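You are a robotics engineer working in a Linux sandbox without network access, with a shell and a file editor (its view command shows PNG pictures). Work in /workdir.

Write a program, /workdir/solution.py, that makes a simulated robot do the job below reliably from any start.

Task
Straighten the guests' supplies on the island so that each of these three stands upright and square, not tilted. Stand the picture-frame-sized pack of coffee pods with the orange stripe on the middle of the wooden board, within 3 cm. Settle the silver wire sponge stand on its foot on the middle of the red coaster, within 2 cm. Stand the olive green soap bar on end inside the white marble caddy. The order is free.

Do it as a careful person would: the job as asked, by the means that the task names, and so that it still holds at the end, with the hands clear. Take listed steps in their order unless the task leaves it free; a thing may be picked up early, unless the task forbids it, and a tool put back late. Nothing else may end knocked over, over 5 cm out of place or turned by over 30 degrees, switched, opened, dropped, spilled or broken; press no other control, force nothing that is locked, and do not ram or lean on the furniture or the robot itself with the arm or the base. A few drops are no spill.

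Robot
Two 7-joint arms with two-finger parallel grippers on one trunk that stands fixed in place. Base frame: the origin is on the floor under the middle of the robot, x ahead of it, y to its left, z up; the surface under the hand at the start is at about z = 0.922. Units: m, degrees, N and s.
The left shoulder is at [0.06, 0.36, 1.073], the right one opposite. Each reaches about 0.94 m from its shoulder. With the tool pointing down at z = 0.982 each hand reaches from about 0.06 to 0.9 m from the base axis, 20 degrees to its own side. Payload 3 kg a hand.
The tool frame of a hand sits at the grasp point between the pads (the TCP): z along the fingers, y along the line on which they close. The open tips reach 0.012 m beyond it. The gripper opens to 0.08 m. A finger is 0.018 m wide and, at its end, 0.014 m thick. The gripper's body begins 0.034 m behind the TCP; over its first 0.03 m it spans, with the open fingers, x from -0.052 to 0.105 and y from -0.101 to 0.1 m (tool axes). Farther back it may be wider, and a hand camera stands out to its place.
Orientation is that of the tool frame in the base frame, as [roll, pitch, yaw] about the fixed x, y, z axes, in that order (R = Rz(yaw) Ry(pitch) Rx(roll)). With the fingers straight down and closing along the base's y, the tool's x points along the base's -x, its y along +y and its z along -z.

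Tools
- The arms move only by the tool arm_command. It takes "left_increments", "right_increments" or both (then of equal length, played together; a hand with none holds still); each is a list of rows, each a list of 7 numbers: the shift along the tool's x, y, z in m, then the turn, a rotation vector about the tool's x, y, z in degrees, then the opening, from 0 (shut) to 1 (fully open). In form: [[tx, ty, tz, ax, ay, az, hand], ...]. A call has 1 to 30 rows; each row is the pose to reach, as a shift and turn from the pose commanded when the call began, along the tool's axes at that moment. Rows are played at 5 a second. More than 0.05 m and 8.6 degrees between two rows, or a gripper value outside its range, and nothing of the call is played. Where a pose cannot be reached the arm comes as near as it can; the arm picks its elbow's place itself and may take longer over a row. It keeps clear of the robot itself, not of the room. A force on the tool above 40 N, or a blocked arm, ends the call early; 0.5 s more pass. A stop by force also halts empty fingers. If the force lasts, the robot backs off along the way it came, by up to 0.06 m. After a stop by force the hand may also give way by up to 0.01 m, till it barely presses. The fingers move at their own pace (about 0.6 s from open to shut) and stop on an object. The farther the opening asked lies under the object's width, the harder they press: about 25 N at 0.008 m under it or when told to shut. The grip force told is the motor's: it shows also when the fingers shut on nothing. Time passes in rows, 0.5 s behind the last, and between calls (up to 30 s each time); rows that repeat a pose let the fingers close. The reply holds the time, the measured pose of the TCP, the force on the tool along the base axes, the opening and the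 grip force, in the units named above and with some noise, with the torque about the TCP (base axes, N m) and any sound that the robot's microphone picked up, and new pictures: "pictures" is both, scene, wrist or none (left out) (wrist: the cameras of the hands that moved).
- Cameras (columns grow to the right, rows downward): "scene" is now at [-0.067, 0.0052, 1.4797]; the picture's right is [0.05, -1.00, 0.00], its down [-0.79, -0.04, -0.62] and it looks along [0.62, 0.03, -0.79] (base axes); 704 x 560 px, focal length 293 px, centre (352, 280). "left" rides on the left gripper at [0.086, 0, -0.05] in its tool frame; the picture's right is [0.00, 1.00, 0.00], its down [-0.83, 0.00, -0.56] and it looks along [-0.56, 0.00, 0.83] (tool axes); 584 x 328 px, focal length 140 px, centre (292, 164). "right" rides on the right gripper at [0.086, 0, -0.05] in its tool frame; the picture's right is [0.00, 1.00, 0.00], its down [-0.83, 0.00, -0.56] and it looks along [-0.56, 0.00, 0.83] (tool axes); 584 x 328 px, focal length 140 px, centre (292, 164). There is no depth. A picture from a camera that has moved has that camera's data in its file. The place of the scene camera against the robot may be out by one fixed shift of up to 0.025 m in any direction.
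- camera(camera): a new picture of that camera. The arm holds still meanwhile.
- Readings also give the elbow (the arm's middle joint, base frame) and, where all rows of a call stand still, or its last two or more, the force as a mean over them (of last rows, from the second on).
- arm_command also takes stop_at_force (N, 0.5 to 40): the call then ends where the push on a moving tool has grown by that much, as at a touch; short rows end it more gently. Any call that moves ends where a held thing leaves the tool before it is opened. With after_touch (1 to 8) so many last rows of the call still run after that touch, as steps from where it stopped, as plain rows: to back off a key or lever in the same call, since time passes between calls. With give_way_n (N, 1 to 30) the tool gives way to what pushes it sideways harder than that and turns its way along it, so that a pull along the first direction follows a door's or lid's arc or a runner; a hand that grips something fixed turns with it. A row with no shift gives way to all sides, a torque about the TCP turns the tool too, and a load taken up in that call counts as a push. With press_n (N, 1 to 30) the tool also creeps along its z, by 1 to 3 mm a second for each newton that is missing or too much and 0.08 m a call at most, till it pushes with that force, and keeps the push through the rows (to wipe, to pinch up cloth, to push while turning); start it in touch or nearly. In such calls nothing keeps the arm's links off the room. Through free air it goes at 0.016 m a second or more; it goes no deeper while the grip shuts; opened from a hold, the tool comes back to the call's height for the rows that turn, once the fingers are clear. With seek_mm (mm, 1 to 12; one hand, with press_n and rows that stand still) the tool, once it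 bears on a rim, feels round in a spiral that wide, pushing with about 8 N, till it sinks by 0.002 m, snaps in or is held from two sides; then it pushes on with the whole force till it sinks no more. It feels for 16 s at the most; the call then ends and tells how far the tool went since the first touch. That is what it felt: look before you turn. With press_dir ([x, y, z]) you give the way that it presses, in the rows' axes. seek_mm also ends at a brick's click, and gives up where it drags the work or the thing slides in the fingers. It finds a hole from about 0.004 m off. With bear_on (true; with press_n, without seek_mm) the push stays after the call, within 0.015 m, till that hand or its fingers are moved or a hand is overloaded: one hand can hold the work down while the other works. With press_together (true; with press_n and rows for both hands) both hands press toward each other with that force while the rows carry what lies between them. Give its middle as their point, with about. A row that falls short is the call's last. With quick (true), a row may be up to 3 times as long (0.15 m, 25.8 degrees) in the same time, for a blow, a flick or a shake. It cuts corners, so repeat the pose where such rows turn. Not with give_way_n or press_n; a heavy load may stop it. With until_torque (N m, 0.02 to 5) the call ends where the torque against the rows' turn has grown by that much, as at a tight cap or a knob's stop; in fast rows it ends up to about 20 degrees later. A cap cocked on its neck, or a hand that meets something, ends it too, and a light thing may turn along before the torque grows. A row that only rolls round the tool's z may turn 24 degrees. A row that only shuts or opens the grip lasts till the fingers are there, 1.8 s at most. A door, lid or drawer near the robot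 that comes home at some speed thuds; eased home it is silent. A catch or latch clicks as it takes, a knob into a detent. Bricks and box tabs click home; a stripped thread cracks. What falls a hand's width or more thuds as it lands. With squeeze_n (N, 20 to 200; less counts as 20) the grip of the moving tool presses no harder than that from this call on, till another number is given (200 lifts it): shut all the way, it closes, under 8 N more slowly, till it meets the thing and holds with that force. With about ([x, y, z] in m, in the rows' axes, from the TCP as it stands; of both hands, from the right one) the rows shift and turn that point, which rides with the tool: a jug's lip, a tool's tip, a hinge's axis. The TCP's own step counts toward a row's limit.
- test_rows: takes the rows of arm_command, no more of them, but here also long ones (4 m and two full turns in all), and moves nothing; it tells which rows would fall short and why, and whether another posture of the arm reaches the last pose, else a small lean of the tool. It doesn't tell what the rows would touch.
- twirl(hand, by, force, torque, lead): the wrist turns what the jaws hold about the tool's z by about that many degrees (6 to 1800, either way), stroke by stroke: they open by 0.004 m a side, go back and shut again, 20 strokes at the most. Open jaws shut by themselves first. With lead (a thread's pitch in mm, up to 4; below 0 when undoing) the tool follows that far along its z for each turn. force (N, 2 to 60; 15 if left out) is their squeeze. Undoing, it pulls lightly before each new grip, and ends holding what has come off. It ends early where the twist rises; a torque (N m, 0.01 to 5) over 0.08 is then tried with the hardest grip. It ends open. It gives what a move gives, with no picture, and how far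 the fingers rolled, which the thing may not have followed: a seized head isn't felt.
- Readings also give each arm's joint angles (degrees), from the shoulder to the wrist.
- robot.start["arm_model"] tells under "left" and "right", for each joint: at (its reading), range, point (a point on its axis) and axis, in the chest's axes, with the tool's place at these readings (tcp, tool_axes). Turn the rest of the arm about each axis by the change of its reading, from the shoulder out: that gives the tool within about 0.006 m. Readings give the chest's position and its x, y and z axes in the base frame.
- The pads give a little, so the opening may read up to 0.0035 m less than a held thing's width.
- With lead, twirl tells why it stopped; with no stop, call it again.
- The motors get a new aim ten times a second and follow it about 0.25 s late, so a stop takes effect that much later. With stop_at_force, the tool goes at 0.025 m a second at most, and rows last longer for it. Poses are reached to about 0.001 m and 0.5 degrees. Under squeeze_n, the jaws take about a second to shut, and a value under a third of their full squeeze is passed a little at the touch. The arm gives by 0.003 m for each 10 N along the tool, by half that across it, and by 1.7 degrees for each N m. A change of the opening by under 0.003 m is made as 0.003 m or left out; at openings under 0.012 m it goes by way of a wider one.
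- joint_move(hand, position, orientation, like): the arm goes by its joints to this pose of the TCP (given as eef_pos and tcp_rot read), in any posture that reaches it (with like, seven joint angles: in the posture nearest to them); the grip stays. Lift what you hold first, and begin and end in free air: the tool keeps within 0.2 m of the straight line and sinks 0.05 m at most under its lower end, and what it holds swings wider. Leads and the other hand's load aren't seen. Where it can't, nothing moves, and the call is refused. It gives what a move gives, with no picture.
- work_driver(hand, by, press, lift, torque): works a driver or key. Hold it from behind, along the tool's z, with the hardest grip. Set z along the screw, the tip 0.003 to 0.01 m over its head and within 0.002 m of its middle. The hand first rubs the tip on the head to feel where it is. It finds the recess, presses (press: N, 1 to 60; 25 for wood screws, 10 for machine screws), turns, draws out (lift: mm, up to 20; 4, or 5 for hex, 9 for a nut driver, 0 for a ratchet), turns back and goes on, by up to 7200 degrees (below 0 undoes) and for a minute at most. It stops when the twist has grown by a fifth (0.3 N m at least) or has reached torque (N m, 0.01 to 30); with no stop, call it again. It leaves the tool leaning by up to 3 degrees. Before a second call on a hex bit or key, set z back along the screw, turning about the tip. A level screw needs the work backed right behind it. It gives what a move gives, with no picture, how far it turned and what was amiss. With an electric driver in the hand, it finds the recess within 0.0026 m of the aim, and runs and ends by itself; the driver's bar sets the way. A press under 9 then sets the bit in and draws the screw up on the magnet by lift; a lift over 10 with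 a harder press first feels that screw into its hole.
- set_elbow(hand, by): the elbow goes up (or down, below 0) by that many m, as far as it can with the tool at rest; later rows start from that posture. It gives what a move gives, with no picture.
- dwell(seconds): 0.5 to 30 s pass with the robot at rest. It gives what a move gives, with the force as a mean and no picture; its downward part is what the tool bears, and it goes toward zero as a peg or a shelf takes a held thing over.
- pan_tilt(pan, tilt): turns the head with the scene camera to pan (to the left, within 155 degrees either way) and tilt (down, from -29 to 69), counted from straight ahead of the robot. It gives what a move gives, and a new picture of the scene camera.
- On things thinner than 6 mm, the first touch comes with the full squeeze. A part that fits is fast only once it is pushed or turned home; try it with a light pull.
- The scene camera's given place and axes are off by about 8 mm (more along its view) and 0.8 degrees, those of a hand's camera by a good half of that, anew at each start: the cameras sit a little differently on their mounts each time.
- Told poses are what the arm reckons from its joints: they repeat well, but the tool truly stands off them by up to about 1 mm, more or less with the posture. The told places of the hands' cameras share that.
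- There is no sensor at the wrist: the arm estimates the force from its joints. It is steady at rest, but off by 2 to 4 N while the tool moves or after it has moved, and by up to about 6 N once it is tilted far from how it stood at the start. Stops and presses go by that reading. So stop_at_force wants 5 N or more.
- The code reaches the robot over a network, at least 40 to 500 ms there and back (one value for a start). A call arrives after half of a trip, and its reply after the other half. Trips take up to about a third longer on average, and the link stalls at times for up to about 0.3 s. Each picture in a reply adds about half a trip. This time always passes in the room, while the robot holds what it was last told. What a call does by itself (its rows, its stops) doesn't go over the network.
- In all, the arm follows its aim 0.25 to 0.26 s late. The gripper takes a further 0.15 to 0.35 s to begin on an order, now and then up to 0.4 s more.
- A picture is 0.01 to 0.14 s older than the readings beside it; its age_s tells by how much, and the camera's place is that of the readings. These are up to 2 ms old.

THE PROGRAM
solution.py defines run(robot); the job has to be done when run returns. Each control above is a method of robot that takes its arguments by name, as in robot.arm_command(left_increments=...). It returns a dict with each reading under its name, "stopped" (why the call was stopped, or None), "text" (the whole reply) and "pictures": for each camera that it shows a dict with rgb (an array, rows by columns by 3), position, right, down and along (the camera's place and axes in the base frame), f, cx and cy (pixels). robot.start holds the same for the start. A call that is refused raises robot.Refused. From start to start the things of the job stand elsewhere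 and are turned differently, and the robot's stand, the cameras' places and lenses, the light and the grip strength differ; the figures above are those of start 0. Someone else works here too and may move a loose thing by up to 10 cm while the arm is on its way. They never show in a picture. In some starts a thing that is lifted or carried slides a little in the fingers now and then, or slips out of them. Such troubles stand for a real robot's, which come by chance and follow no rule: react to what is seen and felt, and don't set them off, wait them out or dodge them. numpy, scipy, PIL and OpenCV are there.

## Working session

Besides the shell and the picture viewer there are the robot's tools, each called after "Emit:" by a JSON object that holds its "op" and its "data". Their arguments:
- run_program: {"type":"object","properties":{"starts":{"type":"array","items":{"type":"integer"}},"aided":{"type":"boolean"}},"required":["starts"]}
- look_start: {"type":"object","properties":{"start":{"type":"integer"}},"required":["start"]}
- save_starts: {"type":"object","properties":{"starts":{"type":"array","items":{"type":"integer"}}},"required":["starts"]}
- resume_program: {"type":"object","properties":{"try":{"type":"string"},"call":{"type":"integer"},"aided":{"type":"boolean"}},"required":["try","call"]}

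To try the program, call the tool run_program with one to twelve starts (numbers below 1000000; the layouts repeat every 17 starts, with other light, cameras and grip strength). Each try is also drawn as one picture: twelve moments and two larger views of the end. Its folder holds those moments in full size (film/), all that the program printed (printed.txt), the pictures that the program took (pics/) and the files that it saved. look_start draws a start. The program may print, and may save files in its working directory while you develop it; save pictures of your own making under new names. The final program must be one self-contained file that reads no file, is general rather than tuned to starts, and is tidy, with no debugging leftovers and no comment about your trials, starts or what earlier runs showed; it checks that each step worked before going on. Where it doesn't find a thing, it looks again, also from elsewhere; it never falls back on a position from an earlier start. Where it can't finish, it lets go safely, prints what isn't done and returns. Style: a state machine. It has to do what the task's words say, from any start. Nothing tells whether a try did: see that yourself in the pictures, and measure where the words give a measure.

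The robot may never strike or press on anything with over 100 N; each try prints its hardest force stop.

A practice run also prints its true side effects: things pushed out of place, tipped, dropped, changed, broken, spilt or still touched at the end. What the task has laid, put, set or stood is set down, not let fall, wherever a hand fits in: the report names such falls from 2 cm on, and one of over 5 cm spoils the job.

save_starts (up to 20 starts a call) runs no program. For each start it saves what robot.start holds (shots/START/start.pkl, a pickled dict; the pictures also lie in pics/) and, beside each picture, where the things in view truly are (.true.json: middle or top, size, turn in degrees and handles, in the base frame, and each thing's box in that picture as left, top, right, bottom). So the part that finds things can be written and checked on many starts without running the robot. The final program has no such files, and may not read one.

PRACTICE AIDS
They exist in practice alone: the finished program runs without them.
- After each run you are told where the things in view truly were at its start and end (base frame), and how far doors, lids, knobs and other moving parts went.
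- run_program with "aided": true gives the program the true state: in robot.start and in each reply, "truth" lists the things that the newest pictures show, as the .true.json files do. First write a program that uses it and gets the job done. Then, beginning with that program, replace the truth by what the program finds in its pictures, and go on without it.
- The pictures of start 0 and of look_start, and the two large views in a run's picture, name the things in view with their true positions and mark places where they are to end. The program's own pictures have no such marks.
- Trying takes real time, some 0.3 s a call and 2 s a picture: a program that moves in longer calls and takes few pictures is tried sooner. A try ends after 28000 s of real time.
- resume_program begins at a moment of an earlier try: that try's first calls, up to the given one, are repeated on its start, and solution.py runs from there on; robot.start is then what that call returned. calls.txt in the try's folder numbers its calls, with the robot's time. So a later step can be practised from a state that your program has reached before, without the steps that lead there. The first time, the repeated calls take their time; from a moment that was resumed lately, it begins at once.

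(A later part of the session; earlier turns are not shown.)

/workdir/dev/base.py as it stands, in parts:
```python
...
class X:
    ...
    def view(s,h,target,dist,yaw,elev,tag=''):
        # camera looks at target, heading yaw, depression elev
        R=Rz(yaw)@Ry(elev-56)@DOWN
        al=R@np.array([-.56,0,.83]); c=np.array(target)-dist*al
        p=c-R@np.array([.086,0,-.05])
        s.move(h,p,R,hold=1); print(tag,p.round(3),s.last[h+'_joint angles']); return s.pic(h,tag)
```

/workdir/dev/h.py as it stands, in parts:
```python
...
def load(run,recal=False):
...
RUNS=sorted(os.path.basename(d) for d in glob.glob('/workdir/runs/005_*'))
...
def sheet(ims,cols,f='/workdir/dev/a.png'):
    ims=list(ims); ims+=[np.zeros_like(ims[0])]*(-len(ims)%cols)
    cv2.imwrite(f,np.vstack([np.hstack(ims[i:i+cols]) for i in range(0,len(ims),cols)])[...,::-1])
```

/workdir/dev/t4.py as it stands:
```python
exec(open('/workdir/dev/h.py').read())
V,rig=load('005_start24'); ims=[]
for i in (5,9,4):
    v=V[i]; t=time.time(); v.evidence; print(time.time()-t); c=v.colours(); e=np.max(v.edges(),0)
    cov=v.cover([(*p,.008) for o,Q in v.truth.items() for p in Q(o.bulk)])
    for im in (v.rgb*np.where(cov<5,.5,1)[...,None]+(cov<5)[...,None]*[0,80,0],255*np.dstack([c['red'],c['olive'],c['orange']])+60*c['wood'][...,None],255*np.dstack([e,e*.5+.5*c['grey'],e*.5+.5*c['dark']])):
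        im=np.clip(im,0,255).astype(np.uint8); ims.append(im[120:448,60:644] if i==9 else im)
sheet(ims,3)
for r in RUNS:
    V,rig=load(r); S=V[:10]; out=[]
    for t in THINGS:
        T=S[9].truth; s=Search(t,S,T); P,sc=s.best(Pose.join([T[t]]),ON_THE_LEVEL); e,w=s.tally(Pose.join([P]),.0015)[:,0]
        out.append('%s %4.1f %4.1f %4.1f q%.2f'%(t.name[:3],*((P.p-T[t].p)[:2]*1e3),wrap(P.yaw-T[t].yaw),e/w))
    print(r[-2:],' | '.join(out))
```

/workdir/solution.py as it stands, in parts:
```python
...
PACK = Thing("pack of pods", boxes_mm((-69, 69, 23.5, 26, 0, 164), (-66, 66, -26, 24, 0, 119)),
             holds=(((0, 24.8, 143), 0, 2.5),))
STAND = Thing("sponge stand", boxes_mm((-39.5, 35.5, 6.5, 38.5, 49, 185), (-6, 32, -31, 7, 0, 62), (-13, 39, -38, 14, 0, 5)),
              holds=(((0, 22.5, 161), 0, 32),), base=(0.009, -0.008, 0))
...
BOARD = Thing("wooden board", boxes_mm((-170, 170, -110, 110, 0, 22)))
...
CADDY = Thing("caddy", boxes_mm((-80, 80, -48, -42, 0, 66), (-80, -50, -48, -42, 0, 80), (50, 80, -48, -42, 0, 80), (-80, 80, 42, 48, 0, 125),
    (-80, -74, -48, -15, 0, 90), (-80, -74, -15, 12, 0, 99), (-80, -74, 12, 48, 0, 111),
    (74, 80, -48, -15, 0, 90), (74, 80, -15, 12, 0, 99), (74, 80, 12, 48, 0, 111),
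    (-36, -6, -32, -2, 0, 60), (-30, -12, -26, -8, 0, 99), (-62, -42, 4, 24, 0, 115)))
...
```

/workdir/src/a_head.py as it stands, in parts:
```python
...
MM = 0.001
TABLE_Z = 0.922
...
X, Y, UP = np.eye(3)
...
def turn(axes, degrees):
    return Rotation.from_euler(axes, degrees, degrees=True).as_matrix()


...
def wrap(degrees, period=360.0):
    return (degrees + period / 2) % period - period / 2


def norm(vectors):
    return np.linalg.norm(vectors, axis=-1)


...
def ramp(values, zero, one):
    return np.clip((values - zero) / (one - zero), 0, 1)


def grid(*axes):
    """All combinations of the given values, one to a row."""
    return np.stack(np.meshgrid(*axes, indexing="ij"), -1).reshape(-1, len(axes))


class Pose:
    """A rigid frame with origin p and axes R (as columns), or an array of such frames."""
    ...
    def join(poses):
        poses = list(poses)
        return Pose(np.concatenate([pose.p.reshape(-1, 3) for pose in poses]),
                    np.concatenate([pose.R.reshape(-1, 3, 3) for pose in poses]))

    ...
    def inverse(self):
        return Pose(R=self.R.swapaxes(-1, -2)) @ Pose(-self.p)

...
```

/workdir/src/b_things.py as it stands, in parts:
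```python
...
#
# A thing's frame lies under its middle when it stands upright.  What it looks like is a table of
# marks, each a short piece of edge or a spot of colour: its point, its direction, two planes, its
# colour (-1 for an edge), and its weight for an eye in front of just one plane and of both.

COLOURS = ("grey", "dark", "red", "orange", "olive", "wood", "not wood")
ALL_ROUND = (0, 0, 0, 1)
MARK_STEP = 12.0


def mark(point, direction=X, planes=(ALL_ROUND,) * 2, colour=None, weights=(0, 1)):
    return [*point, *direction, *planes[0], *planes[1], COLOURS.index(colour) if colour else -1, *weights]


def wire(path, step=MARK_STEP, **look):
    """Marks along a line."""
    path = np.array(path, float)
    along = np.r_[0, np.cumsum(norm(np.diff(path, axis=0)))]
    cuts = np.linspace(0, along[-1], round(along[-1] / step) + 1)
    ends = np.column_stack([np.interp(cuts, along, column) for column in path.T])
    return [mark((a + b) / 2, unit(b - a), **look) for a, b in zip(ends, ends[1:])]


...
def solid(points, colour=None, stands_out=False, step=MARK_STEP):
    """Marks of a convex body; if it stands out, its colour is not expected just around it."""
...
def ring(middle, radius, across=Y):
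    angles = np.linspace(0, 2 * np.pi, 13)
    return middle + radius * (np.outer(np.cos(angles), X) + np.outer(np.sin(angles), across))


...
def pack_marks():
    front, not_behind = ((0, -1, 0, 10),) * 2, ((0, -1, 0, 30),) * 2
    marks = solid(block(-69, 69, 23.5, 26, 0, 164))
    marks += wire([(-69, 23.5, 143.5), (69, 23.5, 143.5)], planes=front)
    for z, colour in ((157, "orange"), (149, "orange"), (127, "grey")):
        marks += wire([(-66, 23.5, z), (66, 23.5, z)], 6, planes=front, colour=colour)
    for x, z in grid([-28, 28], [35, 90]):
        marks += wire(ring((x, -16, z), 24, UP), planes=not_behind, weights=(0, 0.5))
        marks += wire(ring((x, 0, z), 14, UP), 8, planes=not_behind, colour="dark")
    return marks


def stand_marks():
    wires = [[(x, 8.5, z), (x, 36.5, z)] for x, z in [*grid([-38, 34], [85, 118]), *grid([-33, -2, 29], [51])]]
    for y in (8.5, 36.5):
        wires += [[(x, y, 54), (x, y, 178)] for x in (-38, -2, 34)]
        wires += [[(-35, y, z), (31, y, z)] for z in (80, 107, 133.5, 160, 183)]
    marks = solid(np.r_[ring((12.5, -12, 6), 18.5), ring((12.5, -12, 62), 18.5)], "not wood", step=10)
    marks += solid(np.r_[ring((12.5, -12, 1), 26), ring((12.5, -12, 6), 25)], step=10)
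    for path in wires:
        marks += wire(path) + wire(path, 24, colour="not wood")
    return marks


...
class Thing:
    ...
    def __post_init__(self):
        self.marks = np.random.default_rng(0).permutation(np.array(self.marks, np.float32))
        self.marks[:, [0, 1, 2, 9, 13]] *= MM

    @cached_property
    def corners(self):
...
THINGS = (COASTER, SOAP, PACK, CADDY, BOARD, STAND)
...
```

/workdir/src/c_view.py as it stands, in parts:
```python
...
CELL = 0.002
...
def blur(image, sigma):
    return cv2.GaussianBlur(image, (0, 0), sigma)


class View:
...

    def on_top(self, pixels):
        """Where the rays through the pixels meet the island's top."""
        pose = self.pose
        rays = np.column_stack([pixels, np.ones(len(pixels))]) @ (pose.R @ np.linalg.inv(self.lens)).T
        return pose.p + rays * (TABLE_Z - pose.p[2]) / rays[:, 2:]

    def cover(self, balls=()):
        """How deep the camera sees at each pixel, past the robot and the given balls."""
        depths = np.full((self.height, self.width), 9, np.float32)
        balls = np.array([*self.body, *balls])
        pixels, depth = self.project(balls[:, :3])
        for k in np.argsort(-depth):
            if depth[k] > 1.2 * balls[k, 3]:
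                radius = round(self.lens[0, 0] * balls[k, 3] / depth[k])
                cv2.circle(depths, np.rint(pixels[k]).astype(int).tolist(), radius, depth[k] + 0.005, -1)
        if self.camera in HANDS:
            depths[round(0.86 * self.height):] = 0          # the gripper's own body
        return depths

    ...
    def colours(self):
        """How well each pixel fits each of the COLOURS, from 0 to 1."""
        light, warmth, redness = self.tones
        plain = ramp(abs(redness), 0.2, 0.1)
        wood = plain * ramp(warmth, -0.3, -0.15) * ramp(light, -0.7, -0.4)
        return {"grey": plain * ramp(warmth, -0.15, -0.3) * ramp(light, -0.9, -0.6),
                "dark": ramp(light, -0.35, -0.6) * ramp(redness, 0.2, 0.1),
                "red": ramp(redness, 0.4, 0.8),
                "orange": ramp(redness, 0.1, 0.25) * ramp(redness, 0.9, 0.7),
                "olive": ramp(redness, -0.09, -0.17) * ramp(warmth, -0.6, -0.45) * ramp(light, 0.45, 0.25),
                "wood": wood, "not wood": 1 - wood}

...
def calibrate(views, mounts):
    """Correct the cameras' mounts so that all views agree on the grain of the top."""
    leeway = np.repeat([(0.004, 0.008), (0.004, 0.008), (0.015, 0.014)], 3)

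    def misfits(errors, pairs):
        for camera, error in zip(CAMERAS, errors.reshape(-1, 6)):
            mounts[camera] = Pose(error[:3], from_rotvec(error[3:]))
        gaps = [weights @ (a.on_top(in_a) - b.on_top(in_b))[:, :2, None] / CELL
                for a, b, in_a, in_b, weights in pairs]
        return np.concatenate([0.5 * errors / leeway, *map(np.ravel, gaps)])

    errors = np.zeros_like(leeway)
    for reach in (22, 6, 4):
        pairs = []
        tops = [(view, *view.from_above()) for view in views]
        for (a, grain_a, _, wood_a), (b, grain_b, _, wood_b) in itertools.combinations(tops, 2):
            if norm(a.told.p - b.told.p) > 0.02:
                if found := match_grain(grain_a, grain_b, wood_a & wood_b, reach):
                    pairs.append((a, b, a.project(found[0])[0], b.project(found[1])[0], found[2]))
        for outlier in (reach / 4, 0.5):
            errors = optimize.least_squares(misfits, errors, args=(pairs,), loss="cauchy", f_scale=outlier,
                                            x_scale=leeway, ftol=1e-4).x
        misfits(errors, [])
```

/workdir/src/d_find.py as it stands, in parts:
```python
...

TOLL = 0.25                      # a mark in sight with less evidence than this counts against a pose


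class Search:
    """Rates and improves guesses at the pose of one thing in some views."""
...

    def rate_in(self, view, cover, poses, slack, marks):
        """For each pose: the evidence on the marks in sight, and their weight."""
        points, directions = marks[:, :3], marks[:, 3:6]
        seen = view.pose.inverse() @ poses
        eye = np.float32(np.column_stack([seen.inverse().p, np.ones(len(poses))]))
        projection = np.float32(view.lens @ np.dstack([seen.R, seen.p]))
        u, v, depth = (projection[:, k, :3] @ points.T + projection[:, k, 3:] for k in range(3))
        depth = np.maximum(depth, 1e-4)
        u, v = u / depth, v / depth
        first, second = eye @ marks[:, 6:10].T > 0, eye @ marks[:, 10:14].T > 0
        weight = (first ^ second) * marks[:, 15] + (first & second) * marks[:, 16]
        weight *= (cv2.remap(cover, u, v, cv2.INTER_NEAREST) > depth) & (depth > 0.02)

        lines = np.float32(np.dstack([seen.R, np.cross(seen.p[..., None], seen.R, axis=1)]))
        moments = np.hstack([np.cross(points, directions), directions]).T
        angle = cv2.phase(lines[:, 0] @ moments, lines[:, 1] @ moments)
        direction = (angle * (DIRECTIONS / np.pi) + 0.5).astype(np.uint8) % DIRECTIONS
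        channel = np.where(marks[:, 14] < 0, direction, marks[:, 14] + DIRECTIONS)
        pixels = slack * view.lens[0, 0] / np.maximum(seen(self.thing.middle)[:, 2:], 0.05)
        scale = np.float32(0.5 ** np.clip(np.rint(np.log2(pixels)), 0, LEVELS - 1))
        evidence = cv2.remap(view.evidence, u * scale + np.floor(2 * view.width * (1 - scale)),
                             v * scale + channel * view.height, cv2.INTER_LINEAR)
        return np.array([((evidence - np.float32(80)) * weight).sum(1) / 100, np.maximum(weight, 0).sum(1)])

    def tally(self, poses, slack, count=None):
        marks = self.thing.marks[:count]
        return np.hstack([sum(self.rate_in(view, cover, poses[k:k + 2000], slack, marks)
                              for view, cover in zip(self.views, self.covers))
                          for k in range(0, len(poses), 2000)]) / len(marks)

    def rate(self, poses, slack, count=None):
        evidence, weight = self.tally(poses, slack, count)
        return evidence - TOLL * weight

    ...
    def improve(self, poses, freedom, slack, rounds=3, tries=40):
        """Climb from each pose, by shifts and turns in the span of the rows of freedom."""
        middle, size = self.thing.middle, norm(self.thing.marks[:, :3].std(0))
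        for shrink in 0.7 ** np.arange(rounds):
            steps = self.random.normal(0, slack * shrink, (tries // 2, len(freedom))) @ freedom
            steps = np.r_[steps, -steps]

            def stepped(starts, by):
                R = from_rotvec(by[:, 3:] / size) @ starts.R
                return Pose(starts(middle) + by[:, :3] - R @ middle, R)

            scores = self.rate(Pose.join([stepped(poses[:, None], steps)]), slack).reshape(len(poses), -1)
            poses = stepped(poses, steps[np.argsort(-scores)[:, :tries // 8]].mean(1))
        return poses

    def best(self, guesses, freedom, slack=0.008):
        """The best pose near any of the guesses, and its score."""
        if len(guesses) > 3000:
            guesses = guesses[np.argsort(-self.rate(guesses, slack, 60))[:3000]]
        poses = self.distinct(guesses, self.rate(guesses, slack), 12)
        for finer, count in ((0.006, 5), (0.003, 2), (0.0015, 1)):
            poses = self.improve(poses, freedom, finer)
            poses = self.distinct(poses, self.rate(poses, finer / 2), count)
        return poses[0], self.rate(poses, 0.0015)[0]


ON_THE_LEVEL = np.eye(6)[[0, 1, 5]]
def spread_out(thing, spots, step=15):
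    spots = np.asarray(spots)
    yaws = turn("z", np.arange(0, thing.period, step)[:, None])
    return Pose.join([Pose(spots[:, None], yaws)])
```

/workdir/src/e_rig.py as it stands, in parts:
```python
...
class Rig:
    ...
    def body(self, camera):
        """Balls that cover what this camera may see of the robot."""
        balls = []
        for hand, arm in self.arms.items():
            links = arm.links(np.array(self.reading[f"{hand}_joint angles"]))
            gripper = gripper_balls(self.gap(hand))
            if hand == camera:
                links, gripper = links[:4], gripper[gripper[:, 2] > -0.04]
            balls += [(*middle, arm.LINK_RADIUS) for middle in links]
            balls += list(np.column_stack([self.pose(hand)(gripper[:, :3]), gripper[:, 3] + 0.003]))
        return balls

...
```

View /workdir/dev/a.png

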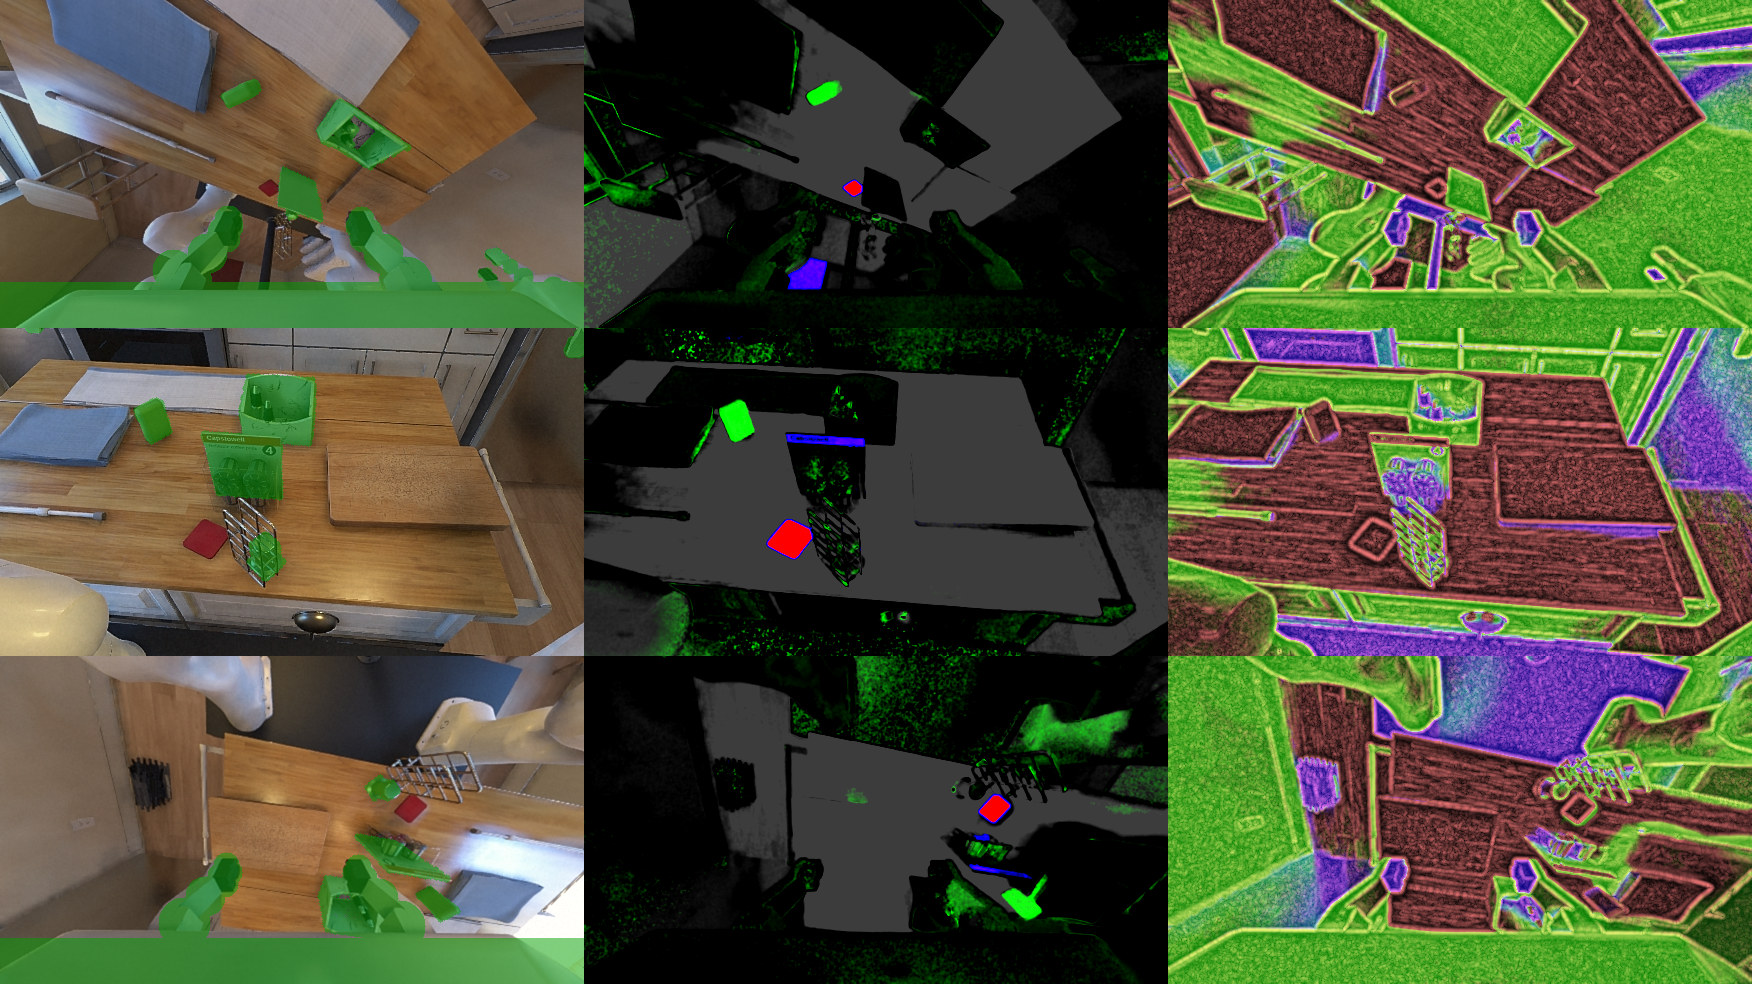

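```bash
cd /workdir && python - <<'E'
s=open('/workdir/src/c_view.py').read()
old=s[s.index('    def on_top'):s.index('    def cover')]
new='''    def on_wood(self, pixels):
        """Where the rays through the pixels meet the island's top, and where the level of the board's."""
        pose = self.pose
        rays = np.column_stack([pixels, np.ones(len(pixels))]) @ (pose.R @ np.linalg.inv(self.lens)).T
        return pose.p + np.multiply.outer(TABLE_Z - pose.p[2] + BOARD.boxes[0, :, 2], rays / rays[:, 2:])

'''
s=s.replace(old,new)
old=s[s.index('        gaps = [weights'):s.index('    errors = np.zeros_like')]
new='''        parts = [0.5 * errors / leeway]
        for a, b, in_a, in_b, weights in pairs:
            low, high = np.einsum("nij,knj->kni", weights, (a.on_wood(in_a) - b.on_wood(in_b))[..., :2] / CELL)
            parts.append(np.where((norm(low) < norm(high))[:, None], low, high).ravel())
        return np.concatenate(parts)

'''
s=s.replace(old,new)
open('/workdir/src/c_view.py','w').write(s)
s=open('/workdir/src/d_find.py').read()
s=s.replace("def rate_in(self, view, cover, poses, slack, marks):","def rate_in(self, view, cover, poses, parents, slack, marks):")
s=s.replace("np.column_stack([seen.inverse().p, np.ones(len(poses))])","np.column_stack([parents.inverse()(view.pose.p), np.ones(len(poses))])")
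s=s.replace('''    def tally(self, poses, slack, count=None):
        marks = self.thing.marks[:count]
        return np.hstack([sum(self.rate_in(view, cover, poses[k:k + 2000], slack, marks)''','''    def tally(self, poses, slack, count=None, parents=None):
        marks, parents = self.thing.marks[:count], parents or poses
        return np.hstack([sum(self.rate_in(view, cover, poses[k:k + 2000], parents[k:k + 2000], slack, marks)''')
s=s.replace('''    def rate(self, poses, slack, count=None):
        evidence, weight = self.tally(poses, slack, count)''','''    def rate(self, poses, slack, **options):
        evidence, weight = self.tally(poses, slack, **options)''')
s=s.replace('''            scores = self.rate(Pose.join([stepped(poses[:, None], steps)]), slack).reshape(len(poses), -1)
''','''            parents = poses[np.repeat(np.arange(len(poses)), tries)]
            scores = self.rate(stepped(parents, np.tile(steps, (len(poses), 1))), slack, parents=parents)
            scores = scores.reshape(len(poses), tries)
''')
open('/workdir/src/d_find.py','w').write(s)
s=open('/workdir/src/e_rig.py').read()
s=s.replace("balls += [(*middle, arm.LINK_RADIUS) for middle in links]","balls += [(*arm.points[1], 0.1)] + [(*middle, arm.LINK_RADIUS) for middle in links]")
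open('/workdir/src/e_rig.py','w').write(s)
E
rm runs/*/mounts.pkl; python dev/t4.py | cut -c1-230
cat > dev/t5.py <<'E'
exec(open('/workdir/dev/h.py').read())
# per-mark evidence
A={t:np.zeros((2,len(t.marks))) for t in (STAND,PACK,CADDY)}
for r in RUNS[:8]:
    V,rig=load(r); S=V[:10]; T=S[9].truth
    for t in A:
        s=Search(t,S,T); P=Pose.join([s.best(Pose.join([T[t]]),ON_THE_LEVEL)[0]])
        for v,c in zip(S,s.covers):
            for k in range(len(t.marks)): A[t][:,k]+=s.rate_in(v,c,P,P,.001,t.marks[k:k+1])[:,0]
ims=[]
for t in A:
  for az,edge in ((25,1),(70,1),(25,0)):
    im=np.zeros((520,440,3),np.uint8); q=(t.marks[:,:3]-t.middle)@(turn('x',20)@turn('z',az)).T
    for p,m,(e,w) in zip(q,t.marks,A[t].T):
        if w>0 and (m[14]<0)==edge: x=np.clip(e/w/.8,0,1); cv2.circle(im,(int(220+p[0]*2300),int(260-p[2]*2300)),4,(255*(1-x),255*x,0),-1)
    ims.append(im)
sheet(ims[:4]+ims[5:],4)
E
python dev/t5.py
```

```text
005_start24 5.4 [[-1.3, -2.6, -6.1, -0.0, -0.0, -0.1], [1.2, 2.4, -6.3, -0.1, 0.0, -0.7], [0.4, 13.1, 2.6, -0.8, -0.4, -0.9]]
0.07856345176696777
0.1765146255493164
0.06428408622741699
005_start17 4.8 [[4.3, -2.2, -0.9, 0.0, 0.1, -0.2], [-1.9, -0.5, -2.9, 0.3, 0.2, 0.2], [-2.9, 8.7, -3.9, -0.3, -0.1, -0.1]]
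17 coa -0.0 -0.7 -0.3 q0.83 | soa -0.1 -0.6 -0.5 q0.59 | pac -0.3 -1.2  0.1 q0.68 | cad  0.9 -0.2 -0.2 q0.74 | woo -0.4 -1.7 -0.4 q0.74 | spo  1.3 -1.8 -0.7 q0.44
005_start18 4.6 [[-0.4, 0.3, -1.9, 0.2, -0.0, -0.3], [2.8, -2.8, -9.1, -0.2, 0.1, -0.1], [5.2, 4.5, 4.5, 1.1, 0.1, 0.7]]
18 coa -0.3  0.1 -0.4 q0.80 | soa -1.3  0.6  0.9 q0.56 | pac -1.2  0.1  0.1 q0.62 | cad -0.8  3.1 -0.4 q0.67 | woo -1.1  1.5 -0.1 q0.68 | spo -0.0  1.4 -0.6 q0.40
005_start19 4.6 [[-3.0, -1.4, -0.4, 0.0, -0.2, 0.1], [0.8, -2.9, -2.3, -0.3, -0.3, -0.4], [4.3, 7.3, 10.4, -0.6, 0.3, -0.2]]
19 coa  0.7  0.8 -0.1 q0.84 | soa -1.1  0.0  0.2 q0.59 | pac -0.7 -1.3  0.1 q0.60 | cad  3.3  3.1 -0.8 q0.56 | woo -0.4  0.9 -0.2 q0.65 | spo -1.2  0.4  1.0 q0.41
005_start20 4.5 [[2.4, 4.7, -2.6, -0.3, 0.2, 0.4], [5.6, -2.2, 0.1, 0.2, -0.4, -0.2], [6.5, 12.0, -8.8, 0.1, -0.5, 0.2]]
20 coa -0.1 -0.0 -0.6 q0.81 | soa -0.2  1.8  2.4 q0.65 | pac -0.7 -0.2 -0.0 q0.64 | cad  1.3  2.9 -1.0 q0.61 | woo -0.6  0.8 -0.3 q0.71 | spo  0.3  0.3  0.3 q0.38
005_start21 4.4 [[3.7, 2.7, 6.2, -0.1, -0.1, -0.7], [6.6, -1.2, -0.5, -0.1, -0.2, -0.2], [4.7, 7.9, 18.8, -0.5, 0.1, 0.2]]
21 coa -0.1  0.5 -0.2 q0.85 | soa  0.3  1.4  3.4 q0.69 | pac -0.7 -0.0 -0.5 q0.59 | cad  2.4  0.1  0.4 q0.70 | woo -0.2 -0.3  0.5 q0.72 | spo -0.2 -0.2  0.4 q0.38
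24 coa  0.2 -0.3  0.2 q0.83 | soa -0.0  1.4 -1.0 q0.63 | pac -0.1  0.0  0.2 q0.67 | cad  2.1  1.6 -0.1 q0.70 | woo  0.5  0.4 -0.1 q0.71 | spo -0.6  0.1 -0.3 q0.43
005_start26 4.3 [[2.4, 2.4, 0.1, 0.0, -0.1, 0.6], [5.6, 1.3, -1.0, -0.2, 0.0, 0.2], [-1.5, 6.4, 3.3, -0.1, 0.5, -0.4]]
26 coa  0.4  0.1  0.0 q0.81 | soa  0.5  1.6 -1.4 q0.64 | pac  0.3  1.3 -0.5 q0.62 | cad  3.0  4.2 -1.1 q0.65 | woo  0.2  1.1  0.2 q0.66 | spo -0.6  1.7 -0.7 q0.33
005_start27 4.5 [[-0.7, -5.5, -1.4, -0.6, -0.0, -0.4], [2.4, 1.2, 1.7, 0.3, 0.0, -0.1], [0.3, 10.2, 15.6, 1.1, -1.7, -0.0]]
27 coa  1.6 -0.1  0.4 q0.88 | soa  0.8  1.0 -3.1 q0.63 | pac  0.2 -1.2  0.1 q0.65 | cad  1.6  1.3 -0.5 q0.56 | woo  0.7  0.4 -0.7 q0.70 | spo  0.5  0.6 -0.2 q0.43
005_start28 4.2 [[-2.5, -0.5, 2.6, 0.1, 0.5, 0.1], [2.6, 0.0, -3.0, 0.4, -0.3, 0.0], [-6.5, 3.1, 16.4, 0.4, 0.9, -0.0]]
28 coa  1.5  0.1 -0.4 q0.88 | soa  1.2  1.3 -1.4 q0.71 | pac -0.6  0.2 -0.3 q0.64 | cad  1.9 -0.0 -0.5 q0.67 | woo  0.3  1.0 -0.1 q0.66 | spo  0.1  1.9  0.6 q0.43
005_start29 3.6 [[1.5, -1.0, -1.9, -0.0, 0.4, 0.2], [-1.7, -2.7, -0.9, -0.4, 0.2, 0.2], [3.9, 8.4, 5.8, 0.1, -0.3, 0.5]]
29 coa  0.2  1.4 -0.6 q0.80 | soa -0.3 -0.7  1.3 q0.64 | pac -0.8 -1.8 -0.2 q0.63 | cad -2.1 -1.4 -0.2 q0.66 | woo  0.2  1.0 -0.3 q0.63 | spo -0.5  1.9  0.8 q0.38
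005_start31 4.1 [[-4.0, -4.5, 4.3, 0.1, -0.3, 0.1], [9.5, -1.4, 2.3, -0.3, -0.4, -0.3], [-0.8, 13.5, 11.2, 0.9, 0.5, 0.6]]
31 coa -0.2 -0.8  1.2 q0.82 | soa -0.5  2.6  5.2 q0.60 | pac -0.2  0.8 -0.0 q0.62 | cad  0.6  2.7 -0.2 q0.63 | woo -0.7  0.8  0.4 q0.65 | spo -1.0  0.4 -0.7 q0.45
005_start33 5.6 [[1.2, 4.7, 5.5, -0.0, -0.1, 0.4], [-2.1, 0.8, 9.8, 0.6, 0.1, 0.2], [-10.1, 8.4, -2.7, -0.9, 0.1, -0.8]]
33 coa  2.3 -0.7  0.0 q0.76 | soa  0.7 -1.8 -4.1 q0.58 | pac  0.9 -1.9 -0.0 q0.56 | cad  1.8 -1.3 -0.0 q0.64 | woo -0.1  0.0  0.3 q0.59 | spo  1.7  1.3  0.1 q0.41
```

View /workdir/dev/a.png

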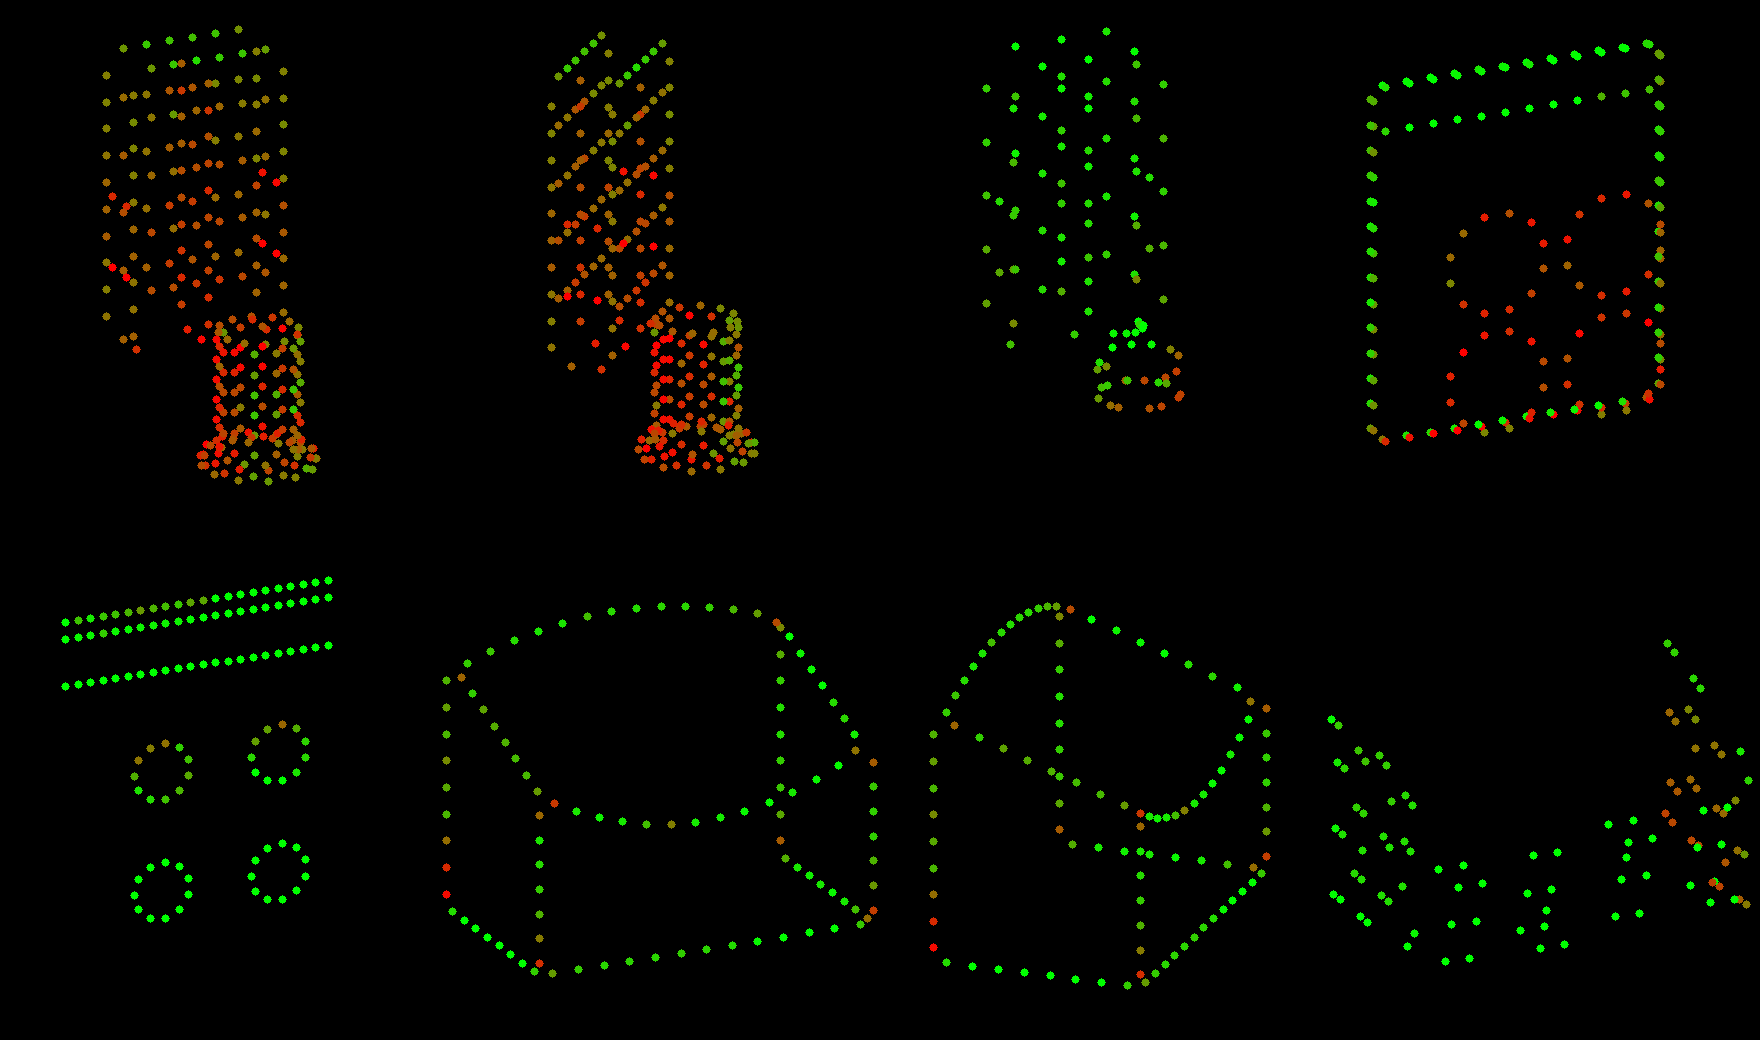

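```bash
cd /workdir && python - <<'E'
s=open('/workdir/src/b_things.py').read()
s=s.replace('"wood", "not wood")','"wood", "wiry")').replace('''        marks += wire(ring((x, -16, z), 24, UP), planes=not_behind, weights=(0, 0.5))
''','')
s=s.replace('''18.5)], "not wood", step=10)''','''18.5)])''').replace('''    marks += solid(np.r_[ring((12.5, -12, 1), 26), ring((12.5, -12, 6), 25)], step=10)''','''    marks += solid(np.r_[ring((12.5, -12, 1), 26), ring((12.5, -12, 7), 22)])''').replace('colour="not wood"','colour="wiry"')
s=s.replace('''    wires = [[(x, 8.5, z), (x, 36.5, z)] for x, z in [*grid([-38, 34], [85, 118]), *grid([-33, -2, 29], [51])]]''','''    wires = []''')
open('/workdir/src/b_things.py','w').write(s)
s=open('/workdir/src/c_view.py').read()
s=s.replace('''        wood = plain * ramp(warmth, -0.3, -0.15) * ramp(light, -0.7, -0.4)
''','').replace('''"wood": wood, "not wood": 1 - wood}''','''"wood": plain * ramp(warmth, -0.3, -0.15) * ramp(light, -0.7, -0.4),
                "wiry": ramp(blur(abs(light - cv2.medianBlur(light, 5)), 1.2), 0.02, 0.07)}''').replace("ramp(light, 0.45, 0.25),","ramp(abs(light + 0.3), 0.75, 0.55),")
open('/workdir/src/c_view.py','w').write(s)
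s=open('/workdir/src/d_find.py').read()
s=s.replace("self.rate(guesses, slack, 60)","self.rate(guesses, slack, count=60)")
open('/workdir/src/d_find.py','w').write(s)
E
cat > dev/t6.py <<'E'
exec(open('/workdir/dev/h.py').read())
spots=grid(np.arange(.15,.85,.016),np.arange(-.42,.55,.016),[TABLE_Z])
for r in RUNS[int(sys.argv[1])::2]:
    V,rig=load(r); S=V[:10]; out=[]; P={}; T=S[9].truth; t0=time.time()
    for t in THINGS:
        s=Search(t,S,P); G=spread_out(t,spots); G=G[np.argsort(-s.rate(G,.008,count=60))[:3000]]; p,sc=s.best(G,ON_THE_LEVEL); P[t]=p
        far=(norm(G.p-T[t].p)>.05); q,sq=s.best(G[far],ON_THE_LEVEL)
        flip=abs(wrap(G.yaw-T[t].yaw,t.period))>t.period/5; f,sf=s.best(G[flip],ON_THE_LEVEL)
        out.append('%s %4.1f %4.1f %.2f/%.2f/%.2f'%(t.name[:3],norm(p.p-T[t].p)*1e3,wrap(p.yaw-T[t].yaw,t.period),sc,sq*(norm(q.p-p.p)>.01),sf*(abs(wrap(f.yaw-p.yaw,t.period))>12)))
    print(r[-2:],' | '.join(out),round(time.time()-t0))
E
export OMP_NUM_THREADS=1 OPENBLAS_NUM_THREADS=1; python dev/t6.py 0 > /tmp/o0 & python dev/t6.py 1 > /tmp/o1; wait; cat /tmp/o0 /tmp/o1
```

```text
17 coa  0.9 -0.4 1.49/-0.17/0.00 | soa  1.0  0.4 0.62/-0.11/0.00 | pac  0.9  0.1 2.18/0.68/0.85 | cad  0.7 -0.1 2.24/1.81/1.81 | woo  1.6 -0.4 2.27/1.01/0.51 | spo  2.0 -0.4 1.31/1.04/1.10 15
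19 coa  0.9  0.1 2.08/-0.17/0.00 | soa  1.1  0.4 0.52/-0.10/0.00 | pac  1.6  0.3 2.35/1.35/0.61 | cad 356.6 179.8 1.82/0.00/0.00 | woo  1.3 -0.3 1.85/0.72/0.50 | spo  1.9  1.5 0.62/0.04/0.43 14
21 coa  0.7 -0.1 1.92/-0.14/0.00 | soa  1.3  3.3 0.94/-0.09/0.00 | pac  0.6 -0.4 1.65/0.63/0.55 | cad  2.4  0.4 1.91/1.87/1.87 | woo  0.1  0.4 2.34/0.69/0.60 | spo  0.1  1.2 0.82/0.52/0.52 12
26 coa  0.7 -0.0 1.57/-0.18/0.00 | soa  1.9 -3.4 0.49/-0.09/0.00 | pac  0.7 -0.3 2.04/1.27/0.65 | cad  5.1 -1.1 1.83/1.82/1.79 | woo  1.4  0.2 2.07/0.50/0.42 | spo  1.4 -1.3 1.02/0.66/0.77 14
28 coa  1.1 -0.0 1.60/-0.13/0.00 | soa  1.8 -1.8 0.77/-0.07/0.00 | pac  0.4 -0.5 1.58/0.58/0.58 | cad 309.5 179.1 1.75/0.00/0.00 | woo  1.2 -0.0 1.81/0.65/0.64 | spo  2.5  0.6 1.24/1.00/1.01 13
31 coa  0.4  0.8 1.82/-0.16/0.00 | soa  1.7  5.0 0.47/-0.11/0.00 | pac  0.8  0.1 2.52/1.41/0.72 | cad 209.4 -175.0 1.58/0.00/0.00 | woo  1.3  0.3 1.95/0.54/0.54 | spo  0.8 -0.5 1.44/1.21/1.21 12
18 coa  1.4 -0.0 1.55/-0.14/0.00 | soa  1.9  1.8 0.50/-0.10/0.00 | pac  1.0 -0.1 2.41/1.34/0.77 | cad  3.0 -0.0 1.87/1.75/1.71 | woo  2.0 -0.2 2.18/0.58/0.58 | spo  1.0 -0.2 1.06/0.79/0.79 15
20 coa  0.1  0.3 1.70/-0.16/0.00 | soa  2.0  2.7 0.75/-0.04/0.00 | pac  0.4  0.1 2.84/1.87/0.67 | cad 256.2 -172.3 1.62/1.62/0.00 | woo  0.8 -0.2 2.21/0.81/0.75 | spo  0.9  0.7 1.01/0.77/0.76 14
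24 coa  0.3 -0.0 1.45/-0.15/0.00 | soa  2.8  7.6 0.74/-0.10/0.00 | pac  0.3  0.1 2.18/1.07/0.92 | cad  2.6 -0.4 2.01/1.85/1.85 | woo  0.4 -0.1 2.27/0.87/0.52 | spo  0.8  0.3 0.99/0.77/0.77 12
27 coa  1.0 -0.0 2.24/-0.20/0.00 | soa  1.4 -3.3 0.74/0.27/0.00 | pac  1.1  0.2 2.83/1.70/0.71 | cad 308.5 178.6 1.70/0.00/0.00 | woo  0.8 -0.6 2.06/0.74/0.74 | spo  1.7 -0.6 0.87/0.70/0.71 14
29 coa  0.6 -0.2 1.66/-0.14/0.00 | soa  1.3  1.2 0.61/-0.11/0.00 | pac  2.0 -0.2 2.78/1.94/0.61 | cad 297.1 177.6 1.54/0.00/0.00 | woo  1.1 -0.4 1.53/0.60/0.59 | spo  2.0  0.6 0.94/0.70/0.70 13
33 coa  1.6 -0.2 1.46/-0.16/0.00 | soa  2.6  2.8 0.52/-0.09/0.00 | pac  2.1 -0.6 2.15/0.71/0.57 | cad 358.2 179.2 1.71/0.00/0.00 | woo  0.1  0.3 1.65/0.63/0.65 | spo  1.2 -0.5 1.05/0.75/0.76 12
```

```bash
cd /workdir && python - <<'E'
s=open('/workdir/src/b_things.py').read()
old=s[s.index("# A thing's frame lies"):s.index("def wire(")]
new='''# A thing's frame lies under its middle when it stands upright.  What it looks like is a table of
# marks, each a short piece of edge or a spot of colour: its point, its direction, two planes, its
# colour (-1 for an edge), its weight for an eye in front of just one plane and of both, and its
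# toll.  Evidence under the toll counts against a pose; common colours have a high one.

COLOURS = {"red": 0.3, "orange": 0.3, "olive": 0.3, "dark": 0.6, "grey": 0.8, "wiry": 0.8, "wood": 0.9}
EDGE_TOLL = 0.18
ALL_ROUND = (0, 0, 0, 1)
MARK_STEP = 12.0


def mark(point, direction=X, planes=(ALL_ROUND,) * 2, colour=None, weights=(0, 1)):
    index = list(COLOURS).index(colour) if colour else -1
    return [*point, *direction, *planes[0], *planes[1], index, *weights, COLOURS.get(colour, EDGE_TOLL)]


'''
s=s.replace(old,new)
s=s.replace('''        self.marks[:, [0, 1, 2, 9, 13]] *= MM
''','''        self.marks[:, [0, 1, 2, 9, 13]] *= MM
        self.marks[:, 15:17] /= mark_weights(self.marks, np.array([[0.15, -0.3, 0.35]])).clip(0).mean()
''').replace('''def wire(path''','''def mark_weights(marks, eyes):
    first, second = (np.float32(eyes) @ marks[:, k:k + 3].T + marks[:, k + 3] > 0 for k in (6, 10))
    return (first ^ second) * marks[:, 15] + (first & second) * marks[:, 16]


def wire(path''')
open('/workdir/src/b_things.py','w').write(s)
s=open('/workdir/src/d_find.py').read()
s=s.replace('''TOLL = 0.25                      # a mark in sight with less evidence than this counts against a pose


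''','')
s=s.replace('''        eye = np.float32(np.column_stack([parents.inverse()(view.pose.p), np.ones(len(poses))]))
''','').replace('''        first, second = eye @ marks[:, 6:10].T > 0, eye @ marks[:, 10:14].T > 0
        weight = (first ^ second) * marks[:, 15] + (first & second) * marks[:, 16]
''','''        weight = mark_weights(marks, parents.inverse()(view.pose.p))
''').replace('''        return np.array([((evidence - np.float32(80)) * weight).sum(1) / 100, np.maximum(weight, 0).sum(1)])''','''        gain, weight = ((evidence - np.float32(80)) * weight).sum(1) / 100, weight.clip(0)
        return np.array([gain - weight @ marks[:, 17], weight.sum(1)])''').replace('''        evidence, weight = self.tally(poses, slack, **options)
        return evidence - TOLL * weight''','''        return self.tally(poses, slack, **options)[0]''')
open('/workdir/src/d_find.py','w').write(s)
E
export OMP_NUM_THREADS=1 OPENBLAS_NUM_THREADS=1; python dev/t6.py 0 > /tmp/o0 & python dev/t6.py 1 > /tmp/o1; wait; cat /tmp/o0 /tmp/o1
```

```text
17 coa  0.9 -0.4 4.19/-0.40/0.00 | soa  0.9  0.7 2.83/-0.48/0.00 | pac  0.9  0.1 2.22/0.38/0.25 | cad  0.7 -0.1 2.45/1.01/1.01 | woo  1.6 -0.4 4.73/2.41/1.45 | spo  1.7 -0.5 1.13/0.75/0.82 14
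19 coa  0.9  0.1 5.83/-0.36/0.00 | soa  1.1  0.4 2.36/-0.41/0.00 | pac  1.5  0.1 2.03/0.47/0.64 | cad 337.3 178.9 0.99/0.00/0.00 | woo  1.3 -0.3 3.96/1.89/1.32 | spo  2.0  1.3 0.26/-0.38/0.00 13
21 coa  0.7 -0.1 5.40/-0.26/0.00 | soa  1.4  3.5 4.31/-0.24/0.00 | pac  0.6 -0.4 1.55/0.28/0.30 | cad  2.4  0.5 2.05/1.04/1.04 | woo  0.2  0.5 4.88/1.87/1.68 | spo  0.4  1.3 0.49/-0.44/0.10 13
26 coa  0.7 -0.0 4.43/-0.41/0.00 | soa  1.9 -3.4 2.24/-0.41/0.00 | pac  0.7 -0.3 1.88/0.47/0.39 | cad  5.1 -0.8 1.70/0.92/0.92 | woo  1.2  0.2 4.40/1.49/1.36 | spo  1.4 -1.1 0.53/-0.40/0.19 13
28 coa  1.1  0.2 4.49/-0.24/0.00 | soa  1.8 -1.8 3.52/-0.33/0.00 | pac  0.4 -0.5 1.60/0.38/0.38 | cad  2.0 -0.2 1.91/0.87/0.87 | woo  1.2 -0.0 3.98/1.29/1.29 | spo  2.5  0.6 1.03/0.71/0.71 14
31 coa  0.4  0.8 5.11/-0.35/0.00 | soa  1.7  5.0 2.18/-0.43/0.00 | pac  0.9 -0.0 2.21/0.41/0.83 | cad  2.9 -0.2 1.43/0.81/0.81 | woo  1.2  0.3 4.15/1.38/1.39 | spo  0.9 -0.9 1.24/0.93/0.93 14
18 coa  1.4 -0.0 4.36/-0.32/0.00 | soa  1.9  1.8 2.28/-0.48/0.00 | pac  1.2 -0.0 2.20/0.39/0.78 | cad  3.2 -0.3 1.78/0.89/0.90 | woo  1.8 -0.2 4.60/1.92/1.54 | spo  1.2 -0.3 0.62/0.25/0.25 13
20 coa  0.3  0.1 4.75/-0.38/0.00 | soa  1.9  3.0 3.44/-0.19/0.00 | pac  0.5  0.1 2.50/0.50/0.72 | cad  3.2 -1.0 1.12/0.76/0.75 | woo  0.8 -0.2 4.64/2.18/1.91 | spo  0.8  1.0 0.73/0.37/0.37 13
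24 coa  0.3 -0.0 4.09/-0.28/0.00 | soa  2.8  7.6 3.38/-0.38/0.00 | pac  0.3  0.1 2.27/0.92/0.34 | cad  3.2 -0.0 2.09/0.93/0.91 | woo  0.4 -0.1 4.75/2.12/1.50 | spo  0.6  0.5 0.69/0.40/0.40 14
27 coa  1.0 -0.0 6.29/-0.48/0.00 | soa  1.4 -3.6 3.41/1.26/0.00 | pac  1.3  0.4 2.52/0.16/0.76 | cad 309.7 179.1 0.92/0.00/0.00 | woo  0.7 -0.8 4.32/1.91/1.92 | spo  2.0 -0.4 0.54/0.31/0.30 14
29 coa  0.6 -0.2 4.67/-0.29/0.00 | soa  1.2  1.5 2.80/-0.47/0.00 | pac  2.1 -0.2 2.44/1.43/0.71 | cad  2.8 -0.1 1.10/0.95/0.95 | woo  0.8 -0.3 3.52/1.63/1.63 | spo  2.0  0.6 0.51/0.16/0.15 14
33 coa  1.6 -0.2 4.12/-0.29/0.00 | soa  1.7 -5.2 2.41/-0.42/0.00 | pac  2.0 -0.9 1.78/0.39/0.63 | cad  1.8  0.0 1.52/0.78/0.79 | woo  0.3  0.3 3.63/1.73/1.73 | spo  1.5 -1.2 0.50/-0.31/-0.35 14
```

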